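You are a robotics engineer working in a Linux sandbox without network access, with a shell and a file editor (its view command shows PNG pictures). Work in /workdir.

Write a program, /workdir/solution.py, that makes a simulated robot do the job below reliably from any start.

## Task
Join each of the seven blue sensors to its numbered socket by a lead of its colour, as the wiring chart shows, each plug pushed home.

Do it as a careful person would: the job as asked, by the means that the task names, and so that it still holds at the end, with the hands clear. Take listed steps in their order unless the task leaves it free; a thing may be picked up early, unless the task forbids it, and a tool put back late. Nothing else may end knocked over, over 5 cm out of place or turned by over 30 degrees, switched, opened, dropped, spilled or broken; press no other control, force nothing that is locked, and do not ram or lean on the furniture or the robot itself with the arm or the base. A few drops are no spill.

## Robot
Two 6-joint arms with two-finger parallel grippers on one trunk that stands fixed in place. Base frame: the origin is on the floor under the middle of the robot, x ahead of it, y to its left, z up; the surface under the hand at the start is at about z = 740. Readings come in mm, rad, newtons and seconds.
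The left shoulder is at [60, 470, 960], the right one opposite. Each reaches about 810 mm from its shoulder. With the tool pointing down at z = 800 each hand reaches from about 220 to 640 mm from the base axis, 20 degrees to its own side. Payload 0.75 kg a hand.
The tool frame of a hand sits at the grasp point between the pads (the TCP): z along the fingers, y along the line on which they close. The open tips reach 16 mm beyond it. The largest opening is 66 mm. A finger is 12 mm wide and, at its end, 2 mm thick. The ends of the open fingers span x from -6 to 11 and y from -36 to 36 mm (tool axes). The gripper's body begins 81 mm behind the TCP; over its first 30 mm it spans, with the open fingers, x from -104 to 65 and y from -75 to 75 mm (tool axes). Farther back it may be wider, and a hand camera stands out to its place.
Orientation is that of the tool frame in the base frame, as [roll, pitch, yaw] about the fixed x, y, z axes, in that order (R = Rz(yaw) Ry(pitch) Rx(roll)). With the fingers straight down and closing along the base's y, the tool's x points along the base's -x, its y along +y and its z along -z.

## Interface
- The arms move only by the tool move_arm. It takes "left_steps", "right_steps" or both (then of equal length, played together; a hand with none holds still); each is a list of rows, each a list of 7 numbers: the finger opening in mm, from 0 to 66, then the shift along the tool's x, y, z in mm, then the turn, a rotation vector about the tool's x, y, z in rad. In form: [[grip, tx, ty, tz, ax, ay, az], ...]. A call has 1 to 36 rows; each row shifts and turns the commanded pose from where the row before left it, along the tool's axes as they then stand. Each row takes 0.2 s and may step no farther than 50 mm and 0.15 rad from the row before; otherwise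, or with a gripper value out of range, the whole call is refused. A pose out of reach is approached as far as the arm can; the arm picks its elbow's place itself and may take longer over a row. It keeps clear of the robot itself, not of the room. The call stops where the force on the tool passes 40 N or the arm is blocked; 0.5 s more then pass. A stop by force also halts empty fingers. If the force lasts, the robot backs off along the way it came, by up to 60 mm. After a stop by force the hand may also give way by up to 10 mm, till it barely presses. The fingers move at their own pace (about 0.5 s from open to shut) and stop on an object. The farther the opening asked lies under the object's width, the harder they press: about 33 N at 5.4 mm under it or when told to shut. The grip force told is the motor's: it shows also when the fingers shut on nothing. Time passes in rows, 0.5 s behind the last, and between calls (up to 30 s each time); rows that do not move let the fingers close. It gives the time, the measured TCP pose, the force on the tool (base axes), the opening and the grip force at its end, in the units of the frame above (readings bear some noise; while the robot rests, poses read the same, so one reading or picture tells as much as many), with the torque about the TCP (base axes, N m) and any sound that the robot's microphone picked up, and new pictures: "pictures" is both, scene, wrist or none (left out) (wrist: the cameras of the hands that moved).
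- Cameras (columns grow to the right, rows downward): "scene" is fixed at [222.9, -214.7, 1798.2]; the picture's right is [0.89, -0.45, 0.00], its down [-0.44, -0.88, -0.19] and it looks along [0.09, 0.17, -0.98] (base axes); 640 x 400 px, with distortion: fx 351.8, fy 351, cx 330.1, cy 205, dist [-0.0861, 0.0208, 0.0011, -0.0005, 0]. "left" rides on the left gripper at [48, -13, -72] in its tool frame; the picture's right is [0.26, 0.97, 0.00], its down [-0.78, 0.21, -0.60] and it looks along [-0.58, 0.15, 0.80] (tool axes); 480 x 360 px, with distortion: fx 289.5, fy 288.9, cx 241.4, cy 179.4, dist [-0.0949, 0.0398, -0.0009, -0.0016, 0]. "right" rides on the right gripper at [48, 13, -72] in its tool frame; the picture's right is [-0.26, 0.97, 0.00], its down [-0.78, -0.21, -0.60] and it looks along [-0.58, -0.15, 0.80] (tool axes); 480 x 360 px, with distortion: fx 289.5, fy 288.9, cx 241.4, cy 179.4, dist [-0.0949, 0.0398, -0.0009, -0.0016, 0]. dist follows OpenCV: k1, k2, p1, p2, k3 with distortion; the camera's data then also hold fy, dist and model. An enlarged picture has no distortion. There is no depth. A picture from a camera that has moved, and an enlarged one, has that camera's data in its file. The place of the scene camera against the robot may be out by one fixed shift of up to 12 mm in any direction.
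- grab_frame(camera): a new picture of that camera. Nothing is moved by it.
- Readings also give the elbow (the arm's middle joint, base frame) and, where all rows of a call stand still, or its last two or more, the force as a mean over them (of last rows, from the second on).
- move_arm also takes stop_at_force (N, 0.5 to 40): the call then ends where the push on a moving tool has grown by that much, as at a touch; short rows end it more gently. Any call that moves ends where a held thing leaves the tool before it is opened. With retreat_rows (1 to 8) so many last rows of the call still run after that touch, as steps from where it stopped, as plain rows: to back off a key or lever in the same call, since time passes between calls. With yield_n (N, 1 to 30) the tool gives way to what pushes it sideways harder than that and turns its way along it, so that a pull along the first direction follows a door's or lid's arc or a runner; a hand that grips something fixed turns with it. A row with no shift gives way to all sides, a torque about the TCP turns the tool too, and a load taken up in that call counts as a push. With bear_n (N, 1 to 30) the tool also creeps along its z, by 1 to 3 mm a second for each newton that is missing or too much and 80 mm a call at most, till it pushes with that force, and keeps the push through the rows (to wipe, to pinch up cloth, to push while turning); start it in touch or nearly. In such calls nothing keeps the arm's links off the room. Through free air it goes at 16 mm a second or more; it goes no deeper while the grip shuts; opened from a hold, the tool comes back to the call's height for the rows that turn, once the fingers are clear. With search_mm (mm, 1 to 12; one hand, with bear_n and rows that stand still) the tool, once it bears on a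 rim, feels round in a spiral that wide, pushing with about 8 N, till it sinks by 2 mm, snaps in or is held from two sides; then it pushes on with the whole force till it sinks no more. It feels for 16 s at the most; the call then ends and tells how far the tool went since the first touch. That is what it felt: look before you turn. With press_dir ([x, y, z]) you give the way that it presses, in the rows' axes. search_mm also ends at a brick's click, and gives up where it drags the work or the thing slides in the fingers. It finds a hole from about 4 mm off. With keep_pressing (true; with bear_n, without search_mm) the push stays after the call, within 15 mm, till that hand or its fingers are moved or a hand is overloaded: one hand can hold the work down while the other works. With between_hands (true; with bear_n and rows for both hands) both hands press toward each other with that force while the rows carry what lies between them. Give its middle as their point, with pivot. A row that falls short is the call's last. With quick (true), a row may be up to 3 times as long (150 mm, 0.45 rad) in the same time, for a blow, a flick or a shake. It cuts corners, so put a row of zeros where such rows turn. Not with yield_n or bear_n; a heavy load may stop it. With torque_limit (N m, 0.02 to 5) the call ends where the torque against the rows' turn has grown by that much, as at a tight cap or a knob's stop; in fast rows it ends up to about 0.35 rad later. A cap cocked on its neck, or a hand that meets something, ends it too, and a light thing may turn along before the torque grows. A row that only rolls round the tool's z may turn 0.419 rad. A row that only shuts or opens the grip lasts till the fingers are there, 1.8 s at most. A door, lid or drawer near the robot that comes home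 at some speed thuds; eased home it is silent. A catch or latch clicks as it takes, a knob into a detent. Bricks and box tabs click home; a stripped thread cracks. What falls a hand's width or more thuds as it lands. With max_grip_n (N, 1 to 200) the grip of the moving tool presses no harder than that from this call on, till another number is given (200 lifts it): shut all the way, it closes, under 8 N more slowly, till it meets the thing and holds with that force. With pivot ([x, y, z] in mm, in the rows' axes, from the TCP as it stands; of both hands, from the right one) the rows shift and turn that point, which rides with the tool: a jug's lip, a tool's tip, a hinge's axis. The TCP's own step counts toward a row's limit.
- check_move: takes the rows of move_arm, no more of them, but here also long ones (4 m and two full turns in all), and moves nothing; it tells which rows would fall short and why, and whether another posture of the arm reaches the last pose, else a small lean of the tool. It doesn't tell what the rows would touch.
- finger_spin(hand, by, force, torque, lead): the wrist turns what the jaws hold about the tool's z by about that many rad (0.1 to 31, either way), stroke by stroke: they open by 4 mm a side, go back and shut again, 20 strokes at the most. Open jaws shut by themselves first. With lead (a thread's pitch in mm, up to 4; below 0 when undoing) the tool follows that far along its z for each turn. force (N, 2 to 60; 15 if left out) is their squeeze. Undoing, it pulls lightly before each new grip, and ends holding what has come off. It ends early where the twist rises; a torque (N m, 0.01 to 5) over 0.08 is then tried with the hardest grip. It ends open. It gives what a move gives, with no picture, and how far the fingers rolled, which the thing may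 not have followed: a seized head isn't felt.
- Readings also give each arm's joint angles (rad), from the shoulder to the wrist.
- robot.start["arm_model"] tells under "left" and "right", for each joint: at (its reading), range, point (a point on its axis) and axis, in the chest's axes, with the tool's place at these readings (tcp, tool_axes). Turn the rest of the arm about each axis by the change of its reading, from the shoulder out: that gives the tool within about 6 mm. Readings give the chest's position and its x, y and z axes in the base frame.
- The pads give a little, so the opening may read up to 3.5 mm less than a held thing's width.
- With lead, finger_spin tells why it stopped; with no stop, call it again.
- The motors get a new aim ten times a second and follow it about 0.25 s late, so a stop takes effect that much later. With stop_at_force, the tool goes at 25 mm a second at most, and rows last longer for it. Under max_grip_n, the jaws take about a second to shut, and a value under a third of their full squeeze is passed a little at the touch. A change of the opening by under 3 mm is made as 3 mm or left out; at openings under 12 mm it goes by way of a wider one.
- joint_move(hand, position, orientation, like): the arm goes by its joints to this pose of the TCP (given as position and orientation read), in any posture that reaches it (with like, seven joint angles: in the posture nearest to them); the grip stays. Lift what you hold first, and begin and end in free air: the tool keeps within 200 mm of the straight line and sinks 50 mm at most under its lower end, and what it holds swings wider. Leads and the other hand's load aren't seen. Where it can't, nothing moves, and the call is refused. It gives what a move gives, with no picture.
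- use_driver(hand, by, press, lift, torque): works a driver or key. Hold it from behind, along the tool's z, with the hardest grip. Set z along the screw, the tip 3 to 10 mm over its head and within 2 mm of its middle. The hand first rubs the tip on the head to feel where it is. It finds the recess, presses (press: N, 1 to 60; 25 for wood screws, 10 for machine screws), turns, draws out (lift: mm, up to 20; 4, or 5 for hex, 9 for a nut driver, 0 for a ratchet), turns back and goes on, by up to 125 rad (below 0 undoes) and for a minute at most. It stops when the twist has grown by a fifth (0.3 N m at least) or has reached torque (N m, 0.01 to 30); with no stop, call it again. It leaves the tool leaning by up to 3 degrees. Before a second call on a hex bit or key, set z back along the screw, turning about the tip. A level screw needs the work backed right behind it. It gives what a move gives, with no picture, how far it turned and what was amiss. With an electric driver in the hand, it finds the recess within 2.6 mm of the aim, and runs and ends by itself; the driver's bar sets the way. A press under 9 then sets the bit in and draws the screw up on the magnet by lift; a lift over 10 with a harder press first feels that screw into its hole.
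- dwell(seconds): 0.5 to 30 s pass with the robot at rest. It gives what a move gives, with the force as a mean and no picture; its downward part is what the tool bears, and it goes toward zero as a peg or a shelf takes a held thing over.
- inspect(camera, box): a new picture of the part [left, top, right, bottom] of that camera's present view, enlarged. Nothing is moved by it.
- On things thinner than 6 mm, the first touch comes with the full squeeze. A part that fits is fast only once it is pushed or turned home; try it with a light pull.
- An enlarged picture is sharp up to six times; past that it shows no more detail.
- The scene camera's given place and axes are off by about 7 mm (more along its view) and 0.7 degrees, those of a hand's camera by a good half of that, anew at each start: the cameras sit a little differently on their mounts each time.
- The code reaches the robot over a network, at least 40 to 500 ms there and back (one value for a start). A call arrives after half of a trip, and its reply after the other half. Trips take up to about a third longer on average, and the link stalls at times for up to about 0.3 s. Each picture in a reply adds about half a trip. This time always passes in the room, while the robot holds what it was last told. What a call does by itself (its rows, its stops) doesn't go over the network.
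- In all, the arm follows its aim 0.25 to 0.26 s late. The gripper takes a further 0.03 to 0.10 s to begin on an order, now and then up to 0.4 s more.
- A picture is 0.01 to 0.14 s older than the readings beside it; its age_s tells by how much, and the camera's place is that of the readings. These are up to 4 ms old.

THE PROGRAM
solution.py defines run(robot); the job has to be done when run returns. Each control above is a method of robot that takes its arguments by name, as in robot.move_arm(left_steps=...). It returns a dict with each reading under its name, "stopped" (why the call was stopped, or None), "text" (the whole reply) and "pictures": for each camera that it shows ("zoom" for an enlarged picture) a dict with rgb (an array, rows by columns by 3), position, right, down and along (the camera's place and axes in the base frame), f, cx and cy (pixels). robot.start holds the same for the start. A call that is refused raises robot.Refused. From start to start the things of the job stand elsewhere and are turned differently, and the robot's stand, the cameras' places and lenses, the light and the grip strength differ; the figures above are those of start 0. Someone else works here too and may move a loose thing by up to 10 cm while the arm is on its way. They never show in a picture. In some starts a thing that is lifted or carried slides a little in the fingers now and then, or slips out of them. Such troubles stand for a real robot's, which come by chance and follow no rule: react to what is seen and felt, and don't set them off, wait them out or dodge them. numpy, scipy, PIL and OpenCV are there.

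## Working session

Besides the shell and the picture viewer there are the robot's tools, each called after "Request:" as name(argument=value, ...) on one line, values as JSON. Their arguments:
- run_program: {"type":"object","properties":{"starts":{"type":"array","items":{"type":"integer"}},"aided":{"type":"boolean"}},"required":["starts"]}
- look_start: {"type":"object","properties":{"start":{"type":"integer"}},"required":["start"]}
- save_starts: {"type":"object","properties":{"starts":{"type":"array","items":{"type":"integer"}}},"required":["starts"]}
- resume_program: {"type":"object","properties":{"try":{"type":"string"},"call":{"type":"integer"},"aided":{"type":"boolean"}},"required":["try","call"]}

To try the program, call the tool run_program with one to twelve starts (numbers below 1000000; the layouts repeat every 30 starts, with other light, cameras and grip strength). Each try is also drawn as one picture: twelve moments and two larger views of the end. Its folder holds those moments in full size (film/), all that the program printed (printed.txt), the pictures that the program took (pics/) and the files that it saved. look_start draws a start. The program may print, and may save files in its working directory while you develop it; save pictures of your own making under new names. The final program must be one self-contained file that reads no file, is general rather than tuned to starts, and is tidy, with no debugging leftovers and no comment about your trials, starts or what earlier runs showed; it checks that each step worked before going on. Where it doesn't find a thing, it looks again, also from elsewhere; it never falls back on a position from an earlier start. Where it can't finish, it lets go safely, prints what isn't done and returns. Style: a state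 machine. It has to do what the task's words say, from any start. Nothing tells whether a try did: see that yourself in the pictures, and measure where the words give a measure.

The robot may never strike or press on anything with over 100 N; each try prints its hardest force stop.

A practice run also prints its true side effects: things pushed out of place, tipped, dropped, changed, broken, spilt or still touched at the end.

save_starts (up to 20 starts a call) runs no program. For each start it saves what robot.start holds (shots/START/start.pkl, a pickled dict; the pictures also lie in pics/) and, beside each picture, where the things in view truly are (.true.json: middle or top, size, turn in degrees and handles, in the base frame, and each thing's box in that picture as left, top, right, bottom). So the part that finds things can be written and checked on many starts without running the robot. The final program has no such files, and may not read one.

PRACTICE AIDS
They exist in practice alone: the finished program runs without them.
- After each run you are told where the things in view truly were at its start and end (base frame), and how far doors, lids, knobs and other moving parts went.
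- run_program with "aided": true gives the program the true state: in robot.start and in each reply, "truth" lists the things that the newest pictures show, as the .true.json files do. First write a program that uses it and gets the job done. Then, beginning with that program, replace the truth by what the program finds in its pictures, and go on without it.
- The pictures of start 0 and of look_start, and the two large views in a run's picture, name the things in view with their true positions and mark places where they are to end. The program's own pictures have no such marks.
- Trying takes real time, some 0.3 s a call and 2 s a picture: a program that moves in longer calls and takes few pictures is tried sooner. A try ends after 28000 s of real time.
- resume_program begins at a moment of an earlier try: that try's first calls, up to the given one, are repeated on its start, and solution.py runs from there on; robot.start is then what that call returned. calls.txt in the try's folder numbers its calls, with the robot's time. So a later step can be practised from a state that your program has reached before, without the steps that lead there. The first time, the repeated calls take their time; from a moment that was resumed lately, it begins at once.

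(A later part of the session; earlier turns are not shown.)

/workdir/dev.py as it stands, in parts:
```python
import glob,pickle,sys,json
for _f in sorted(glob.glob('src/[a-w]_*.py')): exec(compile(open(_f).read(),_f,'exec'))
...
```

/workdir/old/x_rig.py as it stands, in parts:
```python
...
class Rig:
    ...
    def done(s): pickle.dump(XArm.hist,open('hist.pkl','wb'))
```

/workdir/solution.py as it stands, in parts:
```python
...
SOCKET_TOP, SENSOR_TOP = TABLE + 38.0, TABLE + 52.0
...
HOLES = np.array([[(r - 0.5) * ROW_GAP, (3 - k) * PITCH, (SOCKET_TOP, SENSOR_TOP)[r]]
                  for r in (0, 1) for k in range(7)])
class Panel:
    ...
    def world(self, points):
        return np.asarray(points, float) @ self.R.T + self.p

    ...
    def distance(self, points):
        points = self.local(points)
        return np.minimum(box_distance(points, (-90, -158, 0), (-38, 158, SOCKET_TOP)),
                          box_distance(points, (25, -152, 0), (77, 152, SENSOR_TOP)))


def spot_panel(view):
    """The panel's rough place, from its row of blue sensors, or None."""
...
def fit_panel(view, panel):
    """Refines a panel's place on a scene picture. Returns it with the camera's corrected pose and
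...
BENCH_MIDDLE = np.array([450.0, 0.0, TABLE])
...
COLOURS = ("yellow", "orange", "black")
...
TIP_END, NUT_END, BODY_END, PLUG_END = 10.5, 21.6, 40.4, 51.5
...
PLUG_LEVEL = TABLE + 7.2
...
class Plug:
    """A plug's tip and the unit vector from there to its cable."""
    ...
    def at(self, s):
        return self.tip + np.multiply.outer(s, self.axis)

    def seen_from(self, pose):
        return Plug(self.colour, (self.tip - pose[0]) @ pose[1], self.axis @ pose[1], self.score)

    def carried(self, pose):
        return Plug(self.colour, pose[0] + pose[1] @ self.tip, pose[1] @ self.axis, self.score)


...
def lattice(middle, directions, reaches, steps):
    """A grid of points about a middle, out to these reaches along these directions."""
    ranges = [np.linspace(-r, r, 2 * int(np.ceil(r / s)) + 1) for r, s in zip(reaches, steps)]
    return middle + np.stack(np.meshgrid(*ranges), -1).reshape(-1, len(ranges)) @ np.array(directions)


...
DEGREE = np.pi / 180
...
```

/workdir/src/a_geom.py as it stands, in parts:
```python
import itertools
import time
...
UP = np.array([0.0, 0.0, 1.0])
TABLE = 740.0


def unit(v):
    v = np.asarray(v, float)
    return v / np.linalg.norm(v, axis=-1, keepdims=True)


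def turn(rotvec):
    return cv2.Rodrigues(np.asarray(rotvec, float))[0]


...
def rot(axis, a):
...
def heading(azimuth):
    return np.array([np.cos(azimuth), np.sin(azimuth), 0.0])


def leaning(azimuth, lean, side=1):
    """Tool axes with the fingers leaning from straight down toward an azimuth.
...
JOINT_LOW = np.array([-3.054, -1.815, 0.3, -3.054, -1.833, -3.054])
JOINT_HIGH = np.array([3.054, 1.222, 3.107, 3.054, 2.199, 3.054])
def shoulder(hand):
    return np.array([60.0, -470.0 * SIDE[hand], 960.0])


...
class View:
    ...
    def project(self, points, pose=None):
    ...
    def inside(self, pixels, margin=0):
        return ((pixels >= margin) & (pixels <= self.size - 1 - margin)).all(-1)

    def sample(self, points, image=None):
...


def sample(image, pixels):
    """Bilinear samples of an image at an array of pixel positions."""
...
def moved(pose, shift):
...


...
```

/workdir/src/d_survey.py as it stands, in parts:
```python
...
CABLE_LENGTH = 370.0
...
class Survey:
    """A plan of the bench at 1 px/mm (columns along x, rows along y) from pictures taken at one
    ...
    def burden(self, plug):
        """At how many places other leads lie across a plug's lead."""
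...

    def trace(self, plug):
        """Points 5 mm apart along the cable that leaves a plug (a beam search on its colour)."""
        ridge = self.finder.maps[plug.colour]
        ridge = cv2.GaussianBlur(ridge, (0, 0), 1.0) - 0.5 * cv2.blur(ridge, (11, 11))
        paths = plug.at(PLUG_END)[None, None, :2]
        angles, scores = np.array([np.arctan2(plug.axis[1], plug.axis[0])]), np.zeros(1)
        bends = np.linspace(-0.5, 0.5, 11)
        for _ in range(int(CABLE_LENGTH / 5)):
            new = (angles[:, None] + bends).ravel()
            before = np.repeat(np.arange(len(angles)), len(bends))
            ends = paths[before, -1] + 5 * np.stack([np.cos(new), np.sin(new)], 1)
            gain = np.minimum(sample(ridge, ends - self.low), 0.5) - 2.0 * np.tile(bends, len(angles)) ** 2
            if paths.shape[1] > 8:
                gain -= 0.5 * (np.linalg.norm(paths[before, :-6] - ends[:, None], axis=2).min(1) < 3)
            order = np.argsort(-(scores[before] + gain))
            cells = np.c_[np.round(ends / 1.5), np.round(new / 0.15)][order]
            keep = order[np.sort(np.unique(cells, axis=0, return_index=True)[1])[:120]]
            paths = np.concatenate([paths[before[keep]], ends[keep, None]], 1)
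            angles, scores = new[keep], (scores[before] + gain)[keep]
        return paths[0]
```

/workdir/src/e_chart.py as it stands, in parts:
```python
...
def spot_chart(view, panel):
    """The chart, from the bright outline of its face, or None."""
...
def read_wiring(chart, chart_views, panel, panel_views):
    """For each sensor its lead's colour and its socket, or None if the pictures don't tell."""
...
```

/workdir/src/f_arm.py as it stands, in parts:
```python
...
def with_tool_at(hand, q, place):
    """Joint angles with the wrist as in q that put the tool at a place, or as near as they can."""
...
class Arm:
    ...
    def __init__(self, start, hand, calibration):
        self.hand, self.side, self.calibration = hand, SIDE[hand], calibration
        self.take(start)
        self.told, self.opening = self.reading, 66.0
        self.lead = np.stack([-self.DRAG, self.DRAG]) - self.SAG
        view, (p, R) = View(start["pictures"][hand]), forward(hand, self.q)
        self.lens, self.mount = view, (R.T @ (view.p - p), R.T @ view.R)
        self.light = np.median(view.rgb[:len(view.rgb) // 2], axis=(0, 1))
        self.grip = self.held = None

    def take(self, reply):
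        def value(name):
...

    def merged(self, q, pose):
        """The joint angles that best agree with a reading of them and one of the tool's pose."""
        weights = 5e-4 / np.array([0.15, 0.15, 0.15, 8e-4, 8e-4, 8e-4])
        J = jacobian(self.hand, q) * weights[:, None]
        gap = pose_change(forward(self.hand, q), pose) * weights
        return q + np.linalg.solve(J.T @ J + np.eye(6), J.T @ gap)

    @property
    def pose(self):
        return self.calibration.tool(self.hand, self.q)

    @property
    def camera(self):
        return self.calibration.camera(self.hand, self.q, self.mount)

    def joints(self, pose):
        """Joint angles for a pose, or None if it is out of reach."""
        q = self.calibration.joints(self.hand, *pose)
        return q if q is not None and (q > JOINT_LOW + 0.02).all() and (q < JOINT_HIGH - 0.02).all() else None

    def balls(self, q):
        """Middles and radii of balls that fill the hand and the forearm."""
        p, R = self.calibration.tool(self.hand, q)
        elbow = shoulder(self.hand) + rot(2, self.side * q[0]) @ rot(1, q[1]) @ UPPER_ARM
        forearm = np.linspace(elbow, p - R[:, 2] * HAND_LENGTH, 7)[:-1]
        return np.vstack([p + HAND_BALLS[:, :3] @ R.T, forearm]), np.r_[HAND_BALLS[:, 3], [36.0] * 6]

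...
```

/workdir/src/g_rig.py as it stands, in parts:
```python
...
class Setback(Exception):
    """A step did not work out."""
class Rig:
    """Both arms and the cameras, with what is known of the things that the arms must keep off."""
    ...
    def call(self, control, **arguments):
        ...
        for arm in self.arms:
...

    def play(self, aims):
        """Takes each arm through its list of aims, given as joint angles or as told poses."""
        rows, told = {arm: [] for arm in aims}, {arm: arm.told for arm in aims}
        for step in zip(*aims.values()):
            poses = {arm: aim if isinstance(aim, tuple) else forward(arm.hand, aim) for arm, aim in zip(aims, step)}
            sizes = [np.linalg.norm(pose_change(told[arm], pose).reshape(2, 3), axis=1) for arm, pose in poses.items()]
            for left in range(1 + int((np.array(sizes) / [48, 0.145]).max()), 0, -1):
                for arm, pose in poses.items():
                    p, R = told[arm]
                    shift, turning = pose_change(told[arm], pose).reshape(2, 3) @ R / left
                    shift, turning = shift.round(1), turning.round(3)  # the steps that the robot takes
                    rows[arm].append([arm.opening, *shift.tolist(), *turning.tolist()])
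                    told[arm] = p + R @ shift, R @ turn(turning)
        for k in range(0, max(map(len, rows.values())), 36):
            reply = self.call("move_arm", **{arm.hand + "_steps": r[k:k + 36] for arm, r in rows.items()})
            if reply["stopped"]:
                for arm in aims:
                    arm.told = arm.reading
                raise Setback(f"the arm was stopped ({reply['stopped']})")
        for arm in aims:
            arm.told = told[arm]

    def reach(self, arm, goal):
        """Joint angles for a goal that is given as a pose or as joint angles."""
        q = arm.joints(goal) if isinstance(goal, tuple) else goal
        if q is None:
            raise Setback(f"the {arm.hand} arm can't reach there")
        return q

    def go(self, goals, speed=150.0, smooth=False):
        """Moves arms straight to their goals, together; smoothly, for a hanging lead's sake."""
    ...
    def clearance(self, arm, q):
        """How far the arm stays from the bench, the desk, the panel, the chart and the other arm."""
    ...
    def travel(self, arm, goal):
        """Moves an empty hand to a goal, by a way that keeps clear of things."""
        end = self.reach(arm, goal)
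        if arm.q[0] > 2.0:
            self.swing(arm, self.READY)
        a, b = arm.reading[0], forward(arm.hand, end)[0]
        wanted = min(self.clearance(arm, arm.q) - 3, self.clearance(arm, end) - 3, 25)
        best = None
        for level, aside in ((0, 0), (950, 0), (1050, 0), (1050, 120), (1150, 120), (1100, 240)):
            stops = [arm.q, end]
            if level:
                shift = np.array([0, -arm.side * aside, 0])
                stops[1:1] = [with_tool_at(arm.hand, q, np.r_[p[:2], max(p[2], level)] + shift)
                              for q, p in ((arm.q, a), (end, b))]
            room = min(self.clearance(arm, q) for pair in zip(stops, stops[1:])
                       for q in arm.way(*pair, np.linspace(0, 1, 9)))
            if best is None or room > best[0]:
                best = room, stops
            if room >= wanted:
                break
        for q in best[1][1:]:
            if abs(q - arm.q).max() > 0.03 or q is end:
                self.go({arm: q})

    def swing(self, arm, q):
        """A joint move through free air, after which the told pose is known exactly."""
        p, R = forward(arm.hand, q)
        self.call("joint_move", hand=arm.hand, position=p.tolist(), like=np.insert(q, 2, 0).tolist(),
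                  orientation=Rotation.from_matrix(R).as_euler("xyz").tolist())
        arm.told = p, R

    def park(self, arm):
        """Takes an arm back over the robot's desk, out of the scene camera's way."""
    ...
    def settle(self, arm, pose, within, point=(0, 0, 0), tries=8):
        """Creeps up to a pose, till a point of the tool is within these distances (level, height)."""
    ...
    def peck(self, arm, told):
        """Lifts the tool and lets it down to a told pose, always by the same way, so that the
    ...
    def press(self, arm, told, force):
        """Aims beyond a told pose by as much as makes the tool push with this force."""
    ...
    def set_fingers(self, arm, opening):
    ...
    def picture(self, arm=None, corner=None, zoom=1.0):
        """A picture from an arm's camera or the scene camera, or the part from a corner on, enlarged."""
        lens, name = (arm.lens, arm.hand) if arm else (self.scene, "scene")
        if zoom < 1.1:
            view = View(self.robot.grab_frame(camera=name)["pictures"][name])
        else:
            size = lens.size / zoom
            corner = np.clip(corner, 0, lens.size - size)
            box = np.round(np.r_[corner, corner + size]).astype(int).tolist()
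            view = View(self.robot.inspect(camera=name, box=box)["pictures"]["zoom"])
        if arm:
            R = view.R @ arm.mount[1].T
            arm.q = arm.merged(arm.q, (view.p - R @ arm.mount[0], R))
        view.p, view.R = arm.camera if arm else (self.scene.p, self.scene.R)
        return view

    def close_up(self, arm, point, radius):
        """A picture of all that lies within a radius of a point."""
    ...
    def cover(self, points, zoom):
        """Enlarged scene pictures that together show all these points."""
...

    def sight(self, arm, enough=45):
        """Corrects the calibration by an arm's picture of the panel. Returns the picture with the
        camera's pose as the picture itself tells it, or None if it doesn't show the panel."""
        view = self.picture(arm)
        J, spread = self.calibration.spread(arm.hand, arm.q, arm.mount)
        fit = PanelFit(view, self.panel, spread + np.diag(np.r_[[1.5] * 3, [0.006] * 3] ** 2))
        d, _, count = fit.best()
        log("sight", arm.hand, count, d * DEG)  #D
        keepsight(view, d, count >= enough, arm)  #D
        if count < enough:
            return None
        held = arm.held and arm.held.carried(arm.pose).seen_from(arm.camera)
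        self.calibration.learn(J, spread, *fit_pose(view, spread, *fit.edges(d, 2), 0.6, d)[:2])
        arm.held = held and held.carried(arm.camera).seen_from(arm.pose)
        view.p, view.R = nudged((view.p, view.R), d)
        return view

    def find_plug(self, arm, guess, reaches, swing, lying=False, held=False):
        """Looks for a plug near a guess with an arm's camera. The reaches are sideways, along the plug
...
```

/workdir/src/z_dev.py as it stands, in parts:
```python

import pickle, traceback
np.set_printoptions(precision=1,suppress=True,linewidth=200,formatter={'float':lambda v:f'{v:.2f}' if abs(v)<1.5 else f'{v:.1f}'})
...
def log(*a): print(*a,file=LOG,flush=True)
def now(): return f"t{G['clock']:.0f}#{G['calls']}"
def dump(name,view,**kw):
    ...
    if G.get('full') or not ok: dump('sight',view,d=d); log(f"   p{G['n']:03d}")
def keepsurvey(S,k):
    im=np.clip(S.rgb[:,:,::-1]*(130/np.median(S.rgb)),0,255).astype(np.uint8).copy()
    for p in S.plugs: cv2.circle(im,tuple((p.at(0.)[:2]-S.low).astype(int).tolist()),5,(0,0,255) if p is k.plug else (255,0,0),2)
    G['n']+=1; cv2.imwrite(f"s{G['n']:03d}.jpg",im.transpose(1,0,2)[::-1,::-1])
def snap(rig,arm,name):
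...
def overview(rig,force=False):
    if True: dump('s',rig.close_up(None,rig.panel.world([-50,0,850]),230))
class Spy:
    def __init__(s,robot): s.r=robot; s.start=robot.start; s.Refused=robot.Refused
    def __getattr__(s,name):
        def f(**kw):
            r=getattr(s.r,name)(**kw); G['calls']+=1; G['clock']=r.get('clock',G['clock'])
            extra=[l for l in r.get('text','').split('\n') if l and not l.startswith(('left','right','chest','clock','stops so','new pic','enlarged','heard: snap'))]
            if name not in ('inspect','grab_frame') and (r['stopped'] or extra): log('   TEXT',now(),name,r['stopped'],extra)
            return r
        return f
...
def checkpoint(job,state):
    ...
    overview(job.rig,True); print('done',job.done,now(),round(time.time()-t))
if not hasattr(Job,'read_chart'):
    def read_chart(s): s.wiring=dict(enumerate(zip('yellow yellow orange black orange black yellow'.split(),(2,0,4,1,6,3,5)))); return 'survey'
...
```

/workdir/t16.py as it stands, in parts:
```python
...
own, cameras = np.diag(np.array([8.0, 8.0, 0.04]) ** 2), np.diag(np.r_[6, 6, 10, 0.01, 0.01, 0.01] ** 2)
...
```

```bash
cd /workdir && cp -r src old/src037 && python3 - <<'E'
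def sub(f,*pairs):
    s=open(f).read()
    for a,b in pairs:
        assert s.count(a)==1,(f,a,s.count(a))
        s=s.replace(a,b)
    open(f,'w').write(s)
sub('src/f_arm.py',
("        self.grip = self.held = None\n","        self.grip = self.held = None\n        self.adrift = False  # a stop has left the told pose unknown\n"),
("""    @property
    def pose(self):""","""    @property
    def holds(self):
        return self.grip is not None and self.grip.gaps[0] < self.gap < self.grip.gaps[1]

    @property
    def pose(self):"""),
("""    def balls(self, q):""","""    def placed(self, place, q=None):
        \"\"\"Joint angles that take the tool to a place, with the wrist as it is, or as in q.\"\"\"
        return with_tool_at(self.hand, self.q if q is None else q, np.array(place, float))

    def balls(self, q):"""))
sub('src/g_rig.py',
("""            if reply["stopped"]:
                for arm in aims:
                    arm.told = arm.reading
                raise Setback(f"the arm was stopped ({reply['stopped']})")
        for arm in aims:
            arm.told = told[arm]
""","""            if reply["stopped"]:
                for arm in aims:
                    arm.told, arm.adrift = arm.reading, True
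                raise Setback(f"the arm was stopped ({reply['stopped']})")
        for arm in aims:
            arm.told = told[arm]
        self.check_grips()

    def check_grips(self):
        for arm in self.arms:
            if arm.grip and not arm.holds:
                raise Setback(f"the {arm.hand} hand doesn't hold the lead")
"""),
("stops[1:1] = [with_tool_at(arm.hand, q, np.r_[p[:2], max(p[2], level)] + shift)\n                              for q, p in ((arm.q, a), (end, b))]",
 "stops[1:1] = [arm.placed(np.r_[p[:2], max(p[2], level)] + shift, q) for q, p in ((arm.q, a), (end, b))]"),
("""        self.call("joint_move", hand=arm.hand, position=p.tolist(), like=np.insert(q, 2, 0).tolist(),
                  orientation=Rotation.from_matrix(R).as_euler("xyz").tolist())
        arm.told = p, R
""","""        reply = self.call("joint_move", hand=arm.hand, position=p.tolist(), like=np.insert(q, 2, 0).tolist(),
                          orientation=Rotation.from_matrix(R).as_euler("xyz").tolist())
        arm.adrift = bool(reply["stopped"])
        arm.told = arm.reading if arm.adrift else (p, R)
        if arm.adrift:
            raise Setback(f"the arm was stopped ({reply['stopped']})")

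    def look_at(self, arm, point, azimuth, lean, distance):
        \"\"\"Brings a point into the half of the hand camera's picture that the fingers leave free.\"\"\"
        R = leaning(arm.side * azimuth * DEGREE, lean * DEGREE)
        place = point - R @ (unit(arm.mount[1] @ [0, -0.36, 1]) * distance + arm.mount[0])
        for _ in range(30):
            q = arm.joints((place, R))
            if q is not None and q[2] > 0.5:
                break
            place = place + 10 * unit((shoulder(arm.hand) + [200, 0, 0] - place) * [1, 1, 0])
        arm.opening = 8.0
        self.travel(arm, (place, R))
"""),
("""    def sight(self, arm, enough=45):""","""    def free_half(self, arm):
        \"\"\"Two enlarged pictures that show what lies beyond a hand's fingers.\"\"\"
        return [self.picture(arm, (share * arm.lens.size[0], 0), 2.0) for share in (0, 0.5)]

    def sight(self, arm, enough=45):"""),
("        if zoom < 1.1:","        if zoom < 1.1:"),
)
sub('src/a_geom.py',("TABLE = 740.0\n","TABLE = 740.0\nDEGREE = np.pi / 180\n"))
sub('src/d_survey.py',("""    def trace(self, plug):""","""    def strands(self, plug):
        \"\"\"Points along all plugs and cables but this plug and the start of its cable.\"\"\"
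        ways = [np.vstack([other.at(np.arange(0.0, PLUG_END, 5))[:, :2], other.cable[:50]])
                for other in self.plugs if other is not plug and other.score > 0.5]
        return np.vstack(ways + [plug.cable[14:]])

    def trace(self, plug):"""))
E
cat > src/h_job.py <<'E'


# ---------------------------------------------------------------- grips

class Grip:
    """A way to hold a lead: the place (mm from the plug's tip), whether the tip points to the hand
    camera's side (1) or away from it (-1), and the finger gaps that show it to be held."""

    def __init__(self, place, sign, gaps):
        self.place, self.sign, self.gaps = place, sign, gaps

    def pose(self, plug, toward, angle, depth):
        """The tool pose with the fingers coming along toward, at an angle to the plug's tip."""
        across = unit(toward - (toward @ plug.axis) * plug.axis)
        z = np.sin(angle) * across - np.cos(angle) * plug.axis
        x = -self.sign * (np.sin(angle) * plug.axis + np.cos(angle) * across)
        R = np.stack([x, np.cross(z, x), z], 1)
        return plug.at(self.place) - R @ [2.5, 0, depth], R


BY_PLUG = Grip(31.0, 1, (9.5, 16.5))
BY_CABLE = Grip(66.0, -1, (1.0, 7.0))
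TIP_BIAS = 1.5  # a held plug's tip lies this much farther from the hand than its outline suggests
SEATED = 11.0  # how deep the tip goes in


def upright(held, tip, azimuth):
    """The tool pose, facing an azimuth, that stands a held plug on its tip at a place."""
    R = leaning(azimuth, np.arccos(-held.axis[2]), -np.sign(held.axis[0]))
    axis = np.cross(R @ held.axis, UP)
    R = turn(axis) @ R
    return tip - R @ held.tip, R


def awkwardness(q):
    """A cost for postures with the arm stretched, the wrist straight or a joint near its limit."""
    if q is None:
        return np.inf
    room = np.minimum(q - JOINT_LOW, JOINT_HIGH - q)
    return (10 * max(0.9 - q[2], 0) ** 2 + 40 * max(0.55 - q[4], 0) ** 2
            + 100 * (np.maximum(0.15 - room, 0) ** 2).sum())


class Pick:
    """A way to take a lead from the bench."""

    def __init__(self, arm, grip, plug, angle, skew, tilt):
        self.arm, self.grip, self.plug, self.angle, self.skew, self.tilt = arm, grip, plug, angle, skew, tilt
        self.opening = (30.0 if grip is BY_PLUG else 22.0) + 16 * abs(skew)

    def gripped(self):
        """The plug as the closing fingers will turn it."""
        place = np.r_[self.plug.at(self.grip.place)[:2], self.plug.at(31.0)[2]]
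        axis = rot(2, self.skew) @ unit(self.plug.axis * [1, 1, 0])
        return Plug(self.plug.colour, place - self.grip.place * axis, axis)

    def pose(self):
        plug = self.gripped()
        return self.grip.pose(plug, turn(self.tilt * plug.axis) @ -UP, self.angle, 8.0 if self.grip is BY_PLUG else 10.5)

    def clutter(self, survey):
        """A cost for what else would come between the fingers."""
        (p, R), plug, half = self.pose(), self.plug, self.opening / 2
        middle, ways = p + R @ [2.5, 0, 10], np.stack([unit(R[:, 0] * [1, 1, 0]), R[:, 1]])
        swept = lattice(middle, ways, (10, half + 4), (2, 1))
        beside = abs(np.cross(swept - plug.tip, plug.axis)[:, 2]) > (10 if self.grip is BY_PLUG else 6)
        covered = sum(survey.share(c, swept) * (beside | (c != plug.colour)) for c in COLOURS).mean()
        caught = (abs((survey.strands(plug) - middle[:2]) @ ways[:, :2].T) < [11, half + 1]).all(1).any()
        return 40 * covered + 7 * caught


def best_pick(rig, survey, plug, arm, grip):
    best = np.inf, None
    angles = (55,) if grip is BY_PLUG else (80, 70, 58, 46)
    options = sorted((0.004 * (a - angles[0]) ** 2 + 0.002 * s * s + 0.008 * t * t, a, s, t) for a in angles
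                     for s in (0, -15, 15, -30, 30, -42, 42) for t in (0, -14, 14, -24, 24))
    for cost, *turns in options:
        if cost >= best[0]:
            break
        pick = Pick(arm, grip, plug, *np.multiply(turns, DEGREE))
        p, R = pick.pose()
        q = arm.joints((p, R))
        cost += max(awkwardness(q), awkwardness(arm.joints((p + 45 * UP, R))))
        if cost < best[0] and (room := rig.clearance(arm, q)) > -3:
            cost += 0.1 * max(8 - room, 0) ** 2 + pick.clutter(survey)
            best = min(best, (cost, pick), key=lambda option: option[0])
    return best


# ---------------------------------------------------------------- the job

class Job:
    """A state machine: each state is a method that returns the name of the next one.

    For each lead the main hand gets one plug and the helping hand the cable by the other plug. The
    main hand plugs in at the sensor, takes the other plug over and plugs it into the socket."""

    def __init__(self, robot):
        self.rig = Rig(robot)
        self.wiring, self.done = None, []
        self.sensor = self.main = self.helper = self.keeper = self.pick = None
        self.half_done = False  # the sensor's plug is in, the socket's is not
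        self.setbacks, self.tried = [], []

    def run(self, state="find_panel"):
        while state:
            checkpoint(self, state)  #D
            try:
                state = getattr(self, state)()
            except (Setback, self.rig.robot.Refused) as trouble:
                print(f"{state}: {trouble}")
                setback(self, trouble)  #D
                self.setbacks.append(state)
                state = "recover" if len(self.setbacks) < 12 else "give_up"

    # ---- getting to know the place

    def find_panel(self):
        rig = self.rig
        for arm in rig.arms:
            rig.swing(arm, rig.READY)
            rig.swing(arm, rig.PARKED)
        if panel := spot_panel(rig.picture()):
            panel, pose, count = fit_panel(rig.close_up(None, panel.world([0, 0, SOCKET_TOP]), 190), panel)
            log("panel", panel.p, panel.yaw, count)  #D
            if count > 200:
                rig.panel, (rig.scene.p, rig.scene.R) = panel, pose
                return "calibrate"
        for arm in rig.arms:
            rig.look_at(arm, BENCH_MIDDLE, 15, 0, 450)
            rig.panel = spot_panel(rig.picture(arm))
            rig.park(arm)
            if rig.panel:
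                return "calibrate"
        raise Setback("the panel isn't seen")

    def calibrate(self):
        rig = self.rig
        bench = rig.panel.world(lattice(np.array([0, 0, TABLE]), np.eye(3)[:2], (200, 280), (10, 10)))
        bench = bench[rig.panel.distance(bench) > 60]
        for arm in rig.arms:
            lights = []
            for outlook in ((15, 0, 400), (45, 10, 270), (90, 25, 250), (40, 40, 200), (-15, 30, 220)):
                rig.look_at(arm, rig.panel.world([0, 0, 785]), *outlook)
                if view := rig.sight(arm, 120):
                    pixels = view.project(bench)
                    lights.append(sample(view.rgb, pixels[view.inside(pixels) & (pixels[:, 1] < view.c[1])]))
            rig.park(arm)
            if len(lights) < 3:
                raise Setback(f"the {arm.hand} camera doesn't make out the panel")
            arm.light = np.median(np.vstack(lights), axis=0)
        return "read_chart"

    def read_chart(self):
        rig, panel = self.rig, self.rig.panel
        rig.chart = spot_chart(rig.picture(), panel)
        if rig.chart:
            table = rig.chart.world(lattice(np.array([0, 120]), np.eye(2), (200, 118), (10, 10)))
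            labels = panel.world(HOLES[:, None] + lattice(np.array([-22, 0, 0]), np.eye(3)[:2], (9, 22), (9, 5)))
            self.wiring = read_wiring(rig.chart, rig.cover(table, 3.0), panel, rig.cover(labels.reshape(-1, 3), 6.0))
        for arm in rig.arms:
            if self.wiring:
                break
            rig.look_at(arm, panel.world([0, 0, 785]), 0, 5, 300)
            labels = rig.sight(arm)
            rig.look_at(arm, rig.chart.world([0, 150]) if rig.chart else panel.world([260, 0, 870]), 15, 40, 600)
            rig.chart = spot_chart(rig.picture(arm), panel) or rig.chart
            if rig.chart and labels:
                self.wiring = read_wiring(rig.chart, rig.free_half(arm), panel, [labels])
            rig.park(arm)
        if not self.wiring:
            raise Setback("the chart can't be read")
        log("wiring", "".join(f"{self.wiring[k][0][0]}{self.wiring[k][1] + 1}" for k in range(7)))  #D
        self.setbacks.clear()
        return "choose_lead"

    # ---- choosing the next lead

    def hole_azimuth(self, arm, hole):
        """The cost of pushing a plug into a hole with an arm, and the best direction to come from."""
        held, costs = Plug("", [27, 0, 27], [-0.82, 0, -0.57]), []
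        choices = (0, 10, 20, -10, 28) if hole < 7 else (85, 75, 65, 58)
        for choice in choices:
            azimuth = arm.side * choice * DEGREE
            poses = [upright(held, self.rig.panel.holes[hole] + UP * z, azimuth) for z in (-12, 60)]
            cost = max(awkwardness(arm.joints(pose)) for pose in poses)
            costs.append((cost + 0.002 * (choice - choices[0]) ** 2, azimuth))
        return min(costs)

    def effort(self, arm, sensor):
        return self.hole_azimuth(arm, 7 + sensor)[0] + self.hole_azimuth(arm, self.wiring[sensor][1])[0]

    def next_sensors(self):
        """The sensors that may come next, with their arms and costs. A hand comes at a sensor over its
        empty neighbours, so the row is filled from within outward."""
        left, right = self.rig.arms
        if self.done:
            ends = ((left, min(self.done) - 1), (right, max(self.done) + 1))
            return [(arm, k, 0.0) for arm, k in ends if 0 <= k < 7]
        costs = [[self.effort(arm, k) for k in range(7)] for arm in (left, right)]
        return [(arm, k, sum(costs[0][:k]) + sum(costs[1][k + 1:]) + costs[a][k])
                for a, arm in enumerate((left, right)) for k in range(7)]

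    def surveys(self):
        """Plans of the bench: from the scene camera, and then part by part from the hands' cameras."""
        rig, y = self.rig, self.rig.panel.p[1]
        low, high = np.array([170, y - 540]), np.array([750, y + 540])
        area = lattice(np.r_[(low + high) / 2, PLUG_LEVEL], np.eye(3)[:2], (high - low) / 2 - 15, (15, 15))
        yield Survey(rig.cover(area, 3.0), low, high)
        for arm in rig.arms:
            for x, lean in ((330, -5), (560, 10)):
                rig.look_at(arm, np.array([x, y - arm.side * 260, TABLE]), 0, lean, 430)
                yield Survey(rig.free_half(arm), low, high)
            rig.park(arm)

    def options(self, survey):
        """Ways to go on, each with its cost, main hand, sensor and pick."""
        rig = self.rig
        for plug in survey.plugs:
            sight = np.linspace(plug.at(25.0), survey.p, 60)
            if min(rig.panel.distance(sight).min(), rig.chart.distance(sight).min()) < 3:
                continue
            sensors = [option for option in self.next_sensors() if self.wiring[option[1]][0] == plug.colour]
            for arm, grip in itertools.product(rig.arms if sensors else (), (BY_PLUG, BY_CABLE)):
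                cost, pick = best_pick(rig, survey, plug, arm, grip)
                cost += 2 * survey.burden(plug) + 30 * max(0.65 - plug.score, 0)
                cost += sum(5 if old.grip is grip else 2 for old in self.tried
                            if np.linalg.norm(old.plug.tip - plug.tip) < 20)
                for main, sensor, effort in sensors:
                    yield cost + effort + 3 * ((arm is main) != (grip is BY_PLUG)), main, sensor, pick

    def choose_lead(self):
        rig = self.rig
        for arm in rig.arms:
            rig.park(arm)
        if len(self.done) == 7:
            return None
        best = (np.inf,)
        for survey in self.surveys():
            best = min([best, *self.options(survey)], key=lambda option: option[0])
            keepsurvey(survey, best)  #D
            if best[0] < 10:
                break
        if not np.isfinite(best[0]):
            raise Setback("no lead of the next colour is within reach")
        _, self.main, self.sensor, self.pick = best
        self.helper = rig.other(self.main)
        k = self.pick  #D
        log("CHOSE", self.sensor, self.main.hand, round(best[0], 1), k.arm.hand, k.grip.place, k.plug.colour, k.plug.tip, np.degrees([k.angle, k.skew, k.tilt]))  #D
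        return "pick_up"

    # ---- getting a lead into both hands

    def shut_on(self, arm, grip, plug):
        self.rig.set_fingers(arm, 0)
        arm.grip, arm.held = grip, Plug(plug.colour, plug.tip, plug.axis).seen_from(arm.pose)
        log("shut", arm.hand, arm.gap, arm.held.tip, arm.held.axis)  #D
        self.rig.check_grips()

    def let_go(self, arm, back):
        self.rig.set_fingers(arm, 28)
        arm.grip = arm.held = None
        p, R = arm.reading
        self.rig.go({arm: arm.placed(p - back * R[:, 2])}, 100)

    def measure_held(self, arm):
        """Looks how the plug sits in the fingers. A poor view doesn't overrule a better one."""
        if arm.grip is BY_PLUG:
            plug = self.rig.find_plug(arm, arm.held.carried(arm.pose), (3, 8, 6), 0.3, held=True)
            if plug and plug.score >= min(arm.held.score, 0.65):
                arm.held = plug.seen_from(arm.pose)
            log("held", arm.hand, arm.gap, arm.held.tip, arm.held.axis, plug and round(plug.score, 2) or 0)  #D

    def pick_up(self):
        rig, pick, arm = self.rig, self.pick, self.pick.arm
        rig.park(rig.other(arm))
        self.tried.append(pick)
        arm.opening = pick.opening
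        rig.travel(arm, moved(pick.pose(), 45 * UP))
        plug = rig.find_plug(arm, pick.plug, (16, 16, 0), 0.25, lying=True)
        if plug is None:
            raise Setback("the plug isn't where it lay")
        pick.plug = plug
        pose = pick.pose()
        rig.go({arm: moved(pose, 16 * UP)})
        rig.settle(arm, moved(pose, 16 * UP), (1.5, 3))
        rig.go({arm: pose}, 60)
        rig.settle(arm, pose, (1.2, 0.8), tries=4)
        self.shut_on(arm, pick.grip, pick.gripped())
        rig.go({arm: moved(pose, 70 * UP)}, 100)
        self.measure_held(arm)
        self.keeper = arm
        return "hang_lead"

    @property
    def front(self):
        """The x of the place in front of the panel where leads pass from hand to hand."""
        return self.rig.panel.holes[3, 0] - 105

    def offer(self, arm):
        """The posture in which an arm lets its lead hang free. The cable leaves the fingers the way
        that it will later run, which keeps the lead from getting twisted."""
        if arm.grip is BY_CABLE:
            x, R = -45, leaning(arm.side * 90 * DEGREE, 95 * DEGREE, -1) @ rot(2, arm.side * 70 * DEGREE)
        else:
            x, R = 50, leaning(arm.side * 60 * DEGREE, 55 * DEGREE) @ rot(2, -arm.side * 90 * DEGREE)
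        return self.rig.reach(arm, (np.array([self.front + x, 0, 1270]), R))

    def hang_lead(self):
        """The keeping hand lifts the lead till it hangs free; the other hand lets go of it."""
        rig, keeper, other = self.rig, self.keeper, self.rig.other(self.keeper)
        offer = self.offer(keeper)
        if other.grip:
            rig.go({arm: arm.placed([self.front, -arm.side * 140, 1060]) for arm in rig.arms}, 100)
            low = upright(other.held, np.array([self.front, -other.side * 30, 900]), other.side * 90 * DEGREE)
            rig.go({keeper: offer, other: low}, 100)
            overview(rig)  #D
            self.let_go(other, 120)
        else:
            x, y, z = keeper.reading[0]
            if z < 1000:
                rig.go({keeper: keeper.placed([np.clip(x, 300, 560), y, 1040], offer)}, 120)
                rig.go({keeper: keeper.placed([np.clip(x, 300, 560), y, 1270], offer)}, 40, smooth=True)
            rig.go({keeper: offer}, 70, smooth=True)
        return "take_hanging"

    def watch(self, arm, guess, reaches):
        """The pose of a hanging plug, when it has stopped swinging."""
        before, misses = None, 0
        for _ in range(14):
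            plug = self.rig.find_plug(arm, guess, np.add(reaches, 10 * misses), 0.4 + 0.1 * misses)
            if plug:  #D
                log("watch", now(), plug.at(31.0), plug.axis, round(plug.score, 2), plug.at(31.0) - self.rig.other(arm).pose[0])  #D
            if plug and before and np.linalg.norm(plug.at(31.0) - before.at(31.0)) < 3:
                return plug
            misses += plug is None
            if misses > 4:
                break
            self.rig.call("dwell", seconds=4.0 if before else 0.5)
            self.rig.check_grips()
            before = plug
        raise Setback("the hanging plug isn't seen at rest")

    def take(self, arm, grip, guess, azimuth, angle, reaches):
        """Takes a plug that hangs near a guess, once it hangs still."""
        rig, toward, angle = self.rig, heading(arm.side * azimuth * DEGREE), angle * DEGREE
        arm.opening = 44.0
        R = grip.pose(Plug(guess.colour, guess.tip, UP), toward, angle, 0)[1]
        sight = R @ unit([-0.36, 0.08 * -arm.side, 1])
        rig.travel(arm, (guess.at(25.0) - sight * (140 + 1.6 * reaches[0]) - R @ arm.mount[0], R))
        plug = self.watch(arm, guess, reaches)
        pose = grip.pose(plug, toward, angle, 5.0)
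        rig.go({arm: moved(pose, -45 * pose[1][:, 2])}, 100)
        plug = self.watch(arm, plug, (10, 8, 15))
        pose = grip.pose(plug, toward, angle, 5.0)
        rig.go({arm: pose}, 80)
        rig.settle(arm, pose, (1.5, 1.5), tries=4)
        self.shut_on(arm, grip, plug)
        self.measure_held(arm)

    def take_hanging(self):
        keeper, arm = self.keeper, self.rig.other(self.keeper)
        top = keeper.held.carried(keeper.pose)
        guess = Plug(top.colour, np.r_[top.at(keeper.grip.place + 50)[:2], keeper.pose[0][2] - CABLE_LENGTH], UP)
        if arm is self.main:
            self.take(arm, BY_PLUG, guess, 35, 57, (55, 35, 50))
        else:
            self.take(arm, BY_CABLE, guess, 90, 80, (55, 35, 50))
        if (keeper is self.main) == (keeper.grip is BY_PLUG):
            return "plug_sensor"
        self.keeper = arm
        return "hang_lead"

    # ---- plugging in

    def aim(self, arm, hole):
        """Where a hole lies for an arm as it now stands."""
        view, place = self.rig.sight(arm), self.rig.panel.holes[hole]
        return arm.camera[0] + arm.camera[1] @ ((place - view.p) @ view.R) if view else place

    def insert(self, arm, hole, azimuth):
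        """Pecks lightly at a hole with the held plug till it enters, and then pushes it home."""
        rig, place, forward_ = self.rig, self.rig.panel.holes[hole], heading(azimuth)
        spots = lattice(np.zeros(3), np.eye(3)[:2], (3.5, 3.5), (0.25, 0.25))
        near = np.linalg.norm(spots[:, None] - spots, axis=2) < 1.2
        chances = 1 / (1 + (spots ** 2).sum(1) / 2) ** 2.5

        def hover(height, back=0.0, speed=100):
            rig.go({arm: upright(arm.held, place + height * UP - back * forward_, azimuth)}, speed)

        def miss():
            return arm.held.carried(arm.pose).tip - place + TIP_BIAS * forward_

        for attempt in range(4):
            hover(130, 15)
            arm.held.score *= 0.8
            self.measure_held(arm)
            if attempt % 2:  # coming in low pushes a cable aside that lies over the hole
                hover(110, 70)
                hover(14, 70)
                hover(14, -4, 50)
            hover(32)
            place = self.aim(arm, hole)
            hover(12, TIP_BIAS, 50)
            told = moved(arm.told, -4 * UP)
            rig.peck(arm, told)
            place = self.aim(arm, hole)
            self.measure_held(arm)
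            told, target, rig.heard = moved(told, -miss() - 4 * UP), np.zeros(3), ""
            for _ in range(5):
                wanted = spots[(near @ chances).argmax()]
                told, target = moved(told, wanted - target), wanted
                rig.peck(arm, told)
                landed = miss()
                log("  peck", hole, target, landed)  #D
                if landed[2] < 2.5 and np.hypot(*landed[:2]) < 3.5:
                    if self.push_home(arm, moved(told, (4 - landed[2]) * UP), lambda: -miss()[2]):
                        log("SEATED", hole, arm.hand, arm.held.colour, miss() @ rot(2, azimuth), arm.q[2])  #D
                        return
                    chances *= 1 - 0.8 * (np.linalg.norm((spots - miss())[:, :2], axis=1) < 1.2)
                told = moved(told, np.r_[0.6 * (target - landed)[:2], -max(landed[2] - 0.5, 0)])
            snap(rig, arm, "fail")  #D
        raise Setback("the plug doesn't go home")

    def push_home(self, arm, touching, depth):
        """Pushes harder and harder while the plug is in the hole, till it snaps. At the told pose
        touching, the plug's tip is level with the hole's rim."""
        rig = self.rig
        for force in (5, 10, 14, 18, 22, 25):
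            if "snap" in rig.heard or (force > 5 and depth() < 1.6):
                break
            rig.press(arm, moved(touching, -min(depth() + 2, 10.5) * UP), -force * UP)
            log("    push", force, round(depth(), 1), rig.heard)  #D
        if depth() > 1.6:
            rig.press(arm, moved(touching, -depth() * UP), 2 * UP)
        return "snap" in rig.heard

    def holding(self, place):
        """The pose in which the helping hand holds the lead by its cable at a place."""
        poses = [(np.array(place, float), leaning(self.helper.side * a * DEGREE, 80 * DEGREE, -1)) for a in (90, 80, 70)]
        return min(poses, key=lambda pose: awkwardness(self.helper.joints(pose)))

    def plug_sensor(self):
        """The helping hand keeps the cable ahead of the other one's fingers."""
        rig, main, helper = self.rig, self.main, self.helper
        hole = 7 + self.sensor
        place, azimuth = rig.panel.holes[hole], self.hole_azimuth(main, hole)[1]
        for ours, theirs, facing in (([-190, -40, 170], [-210, 120, 330], main.side * 60 * DEGREE),
                                     ([-15, -15, 160], [-140, 150, 230], azimuth),
                                     ([0, -15, 130], [-140, 150, 185], azimuth)):
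            ours, theirs = place + np.multiply([ours, theirs], [1, main.side, 1])
            rig.go({main: upright(main.held, ours, facing), helper: self.holding(theirs)}, 100)
        overview(rig)  #D
        self.insert(main, hole, azimuth)
        self.half_done = True
        self.let_go(main, 110)
        rig.go({main: main.placed(main.reading[0] + [-30, -main.side * 50, 100])}, 100)
        return "hand_over"

    def hand_over(self):
        rig, main, helper = self.rig, self.main, self.helper
        top = rig.panel.holes[7 + self.sensor] + 44 * UP
        y = -main.side * np.clip(-main.side * top[1], -60, 150)
        place = np.array([top[0] - 200, y, top[2] + np.sqrt(max(265 ** 2 - 200 ** 2 - (y - top[1]) ** 2, 130 ** 2))])
        waiting = place - 35 * UP - 130 * heading(main.side * 35 * DEGREE)
        rig.travel(main, (waiting, leaning(main.side * 20 * DEGREE, 55 * DEGREE)))
        rig.go({helper: self.holding(place)}, 100)
        self.take(main, BY_PLUG, helper.held.carried(helper.pose), 20, 58, (14, 12, 15))
        return "plug_socket"

    def plug_socket(self):
        rig, main = self.rig, self.main
        if self.helper.grip:
            self.let_go(self.helper, 120)
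        rig.park(self.helper)
        hole = self.wiring[self.sensor][1]
        self.insert(main, hole, self.hole_azimuth(main, hole)[1])
        self.done.append(self.sensor)
        self.half_done, self.setbacks, self.tried = False, [], []
        self.let_go(main, 110)
        rig.go({main: main.placed(main.reading[0] + [-20, 0, 100])}, 100)
        overview(rig)  #D
        return "choose_lead"

    # ---- setbacks

    def recover(self):
        """Goes on from what the hands hold now. A step is tried twice before the lead is begun anew."""
        rig = self.rig
        failed = next((state for state in reversed(self.setbacks) if state != "recover"), None)
        for arm in rig.arms:
            if arm.grip and not arm.holds and (arm.gap < 1 or rig.other(arm).holds or arm.pose[0][2] < 860):
                self.let_go(arm, 40)
            if arm.pose[0][2] < 880:
                rig.go({arm: arm.placed(np.r_[arm.reading[0][:2], 940])}, 60)
            if arm.adrift:
                rig.swing(arm, arm.q)
        if not self.wiring:
            return failed
        holders = [arm for arm in (self.helper, self.main) if arm and arm.grip]
        again = self.setbacks.count(failed) % 2 and all(arm.holds for arm in holders)
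        if self.half_done:
            if holders and again:
                return "plug_socket" if self.main.grip else "hand_over"
            for arm in holders:
                self.let_go(arm, 120)
            return "unplug"
        if not holders:
            return "choose_lead"
        self.keeper = holders[0]
        return "hang_lead" if again or len(holders) == 2 else "lay_down"

    def unplug(self):
        """Takes a lead whose other end has got away by the plug that is in the sensor."""
        rig, main, hole = self.rig, self.main, 7 + self.sensor
        plug = Plug(self.wiring[self.sensor][0], rig.panel.holes[hole] - SEATED * UP, UP)
        pose = BY_PLUG.pose(plug, heading(self.hole_azimuth(main, hole)[1]), 57 * DEGREE, 5.0)
        rig.park(self.helper)
        main.opening = 30.0
        rig.travel(main, moved(pose, 70 * UP - 120 * pose[1][:, 2]))
        rig.go({main: moved(pose, -60 * pose[1][:, 2])}, 100)
        rig.go({main: pose}, 50)
        rig.settle(main, pose, (1.2, 1.2), tries=4)
        self.shut_on(main, BY_PLUG, plug)
        told = main.told
        for force in (10, 15, 20, 25):
            rig.press(main, moved(told, (main.pose[0] - pose[0]) * UP + 3 * UP), force * UP)
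            log("    pull", force, main.pose[0] - pose[0], rig.heard[-20:])  #D
            if main.pose[0][2] > pose[0][2] + SEATED:
                self.half_done, self.keeper = False, main
                rig.go({main: moved(pose, 100 * UP)}, 60)
                self.measure_held(main)
                return "hang_lead"
        self.let_go(main, 110)
        raise Setback("the plug doesn't come out")

    def lay_down(self):
        """Lays the lead out on the bench: where it lay, or else in front of the panel."""
        rig, arm = self.rig, self.keeper
        arm.grip = None
        if arm is self.pick.arm:
            (place, R), behind = self.pick.pose(), 130 * self.pick.gripped().axis
        else:
            place, R = np.array([self.front + 20, -arm.side * 150, TABLE + 15]), leaning(arm.side * 45 * DEGREE, 0)
            behind = np.array([0, arm.side * 150, 0])
        q = rig.reach(arm, (place + 15 * UP, R))
        for height, share, wrist in ((500, 1, None), (330, 1, None), (200, 0.3, q), (70, 0, q), (15, 0, q)):
            rig.go({arm: arm.placed(place + share * behind + height * UP, wrist)}, 70)
        self.let_go(arm, 90)
        return "choose_lead"

    def give_up(self):
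        rig = self.rig
        for arm in rig.arms:
            with contextlib.suppress(Setback, rig.robot.Refused):
                if arm.grip and not self.half_done and not rig.other(arm).grip:
                    self.keeper = arm
                    self.lay_down()
                elif arm.grip:
                    self.let_go(arm, 120)
                rig.park(arm)
        print("Not done: the leads of the sensors", [k + 1 for k in range(7) if k not in self.done], "from the left")


def run(robot):
    Job(robot).run()
E
sed -i 's/^import itertools/import contextlib\nimport itertools/; /^import time/d' src/a_geom.py
python3 - <<'E'
s=open('/workdir/src/z_dev.py').read()
s=s.replace("import pickle, traceback","import pickle, traceback, time")
s=s.replace("def keepsurvey(S,k):\n","def keepsurvey(S,best):\n    k=best[-1] if len(best)>1 else None; log('survey',round(best[0],1),f\"s{G['n']+1:03d}\",' '.join(f'{p.colour[0]}{p.score:.2f}' for p in S.plugs))\n")
s=s.replace("if p is k.plug","if k and p is k.plug")
s=s[:s.index("if not hasattr(Job,'read_chart')")]
s=s.replace("class Spy:","""def setback(job,e):
    log('SETBACK',e,[ (a.hand[0],a.pose[0].round(),a.gap) for a in job.rig.arms]); rig=job.rig
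    if rig.panel:
        dump('x',rig.picture())
        for a in rig.arms:
            if a.q[0]<2: dump('x',rig.picture(a))
    log(f"   p{G['n']:03d}")
class Spy:""")
s=s.replace("if name not in ('inspect','grab_frame') and (r['stopped'] or extra): log('   TEXT',now(),name,r['stopped'],extra)",
"if name not in ('inspect','grab_frame') and (r['stopped'] or extra): log('NOTE',now(),name,r['stopped'],extra)")
open('/workdir/src/z_dev.py','w').write(s)
E
sed -i 's/^import glob,pickle,sys,json/import glob,pickle,sys,json,time/' dev.py; ./mk 0; grep -h TEXT runs/037*/log.txt | cut -c1-150 | sort | uniq -c | sort -rn | head -5; python3 -m pyflakes solution.py 2>/dev/null | head
```

```text
1797 solution.py
```

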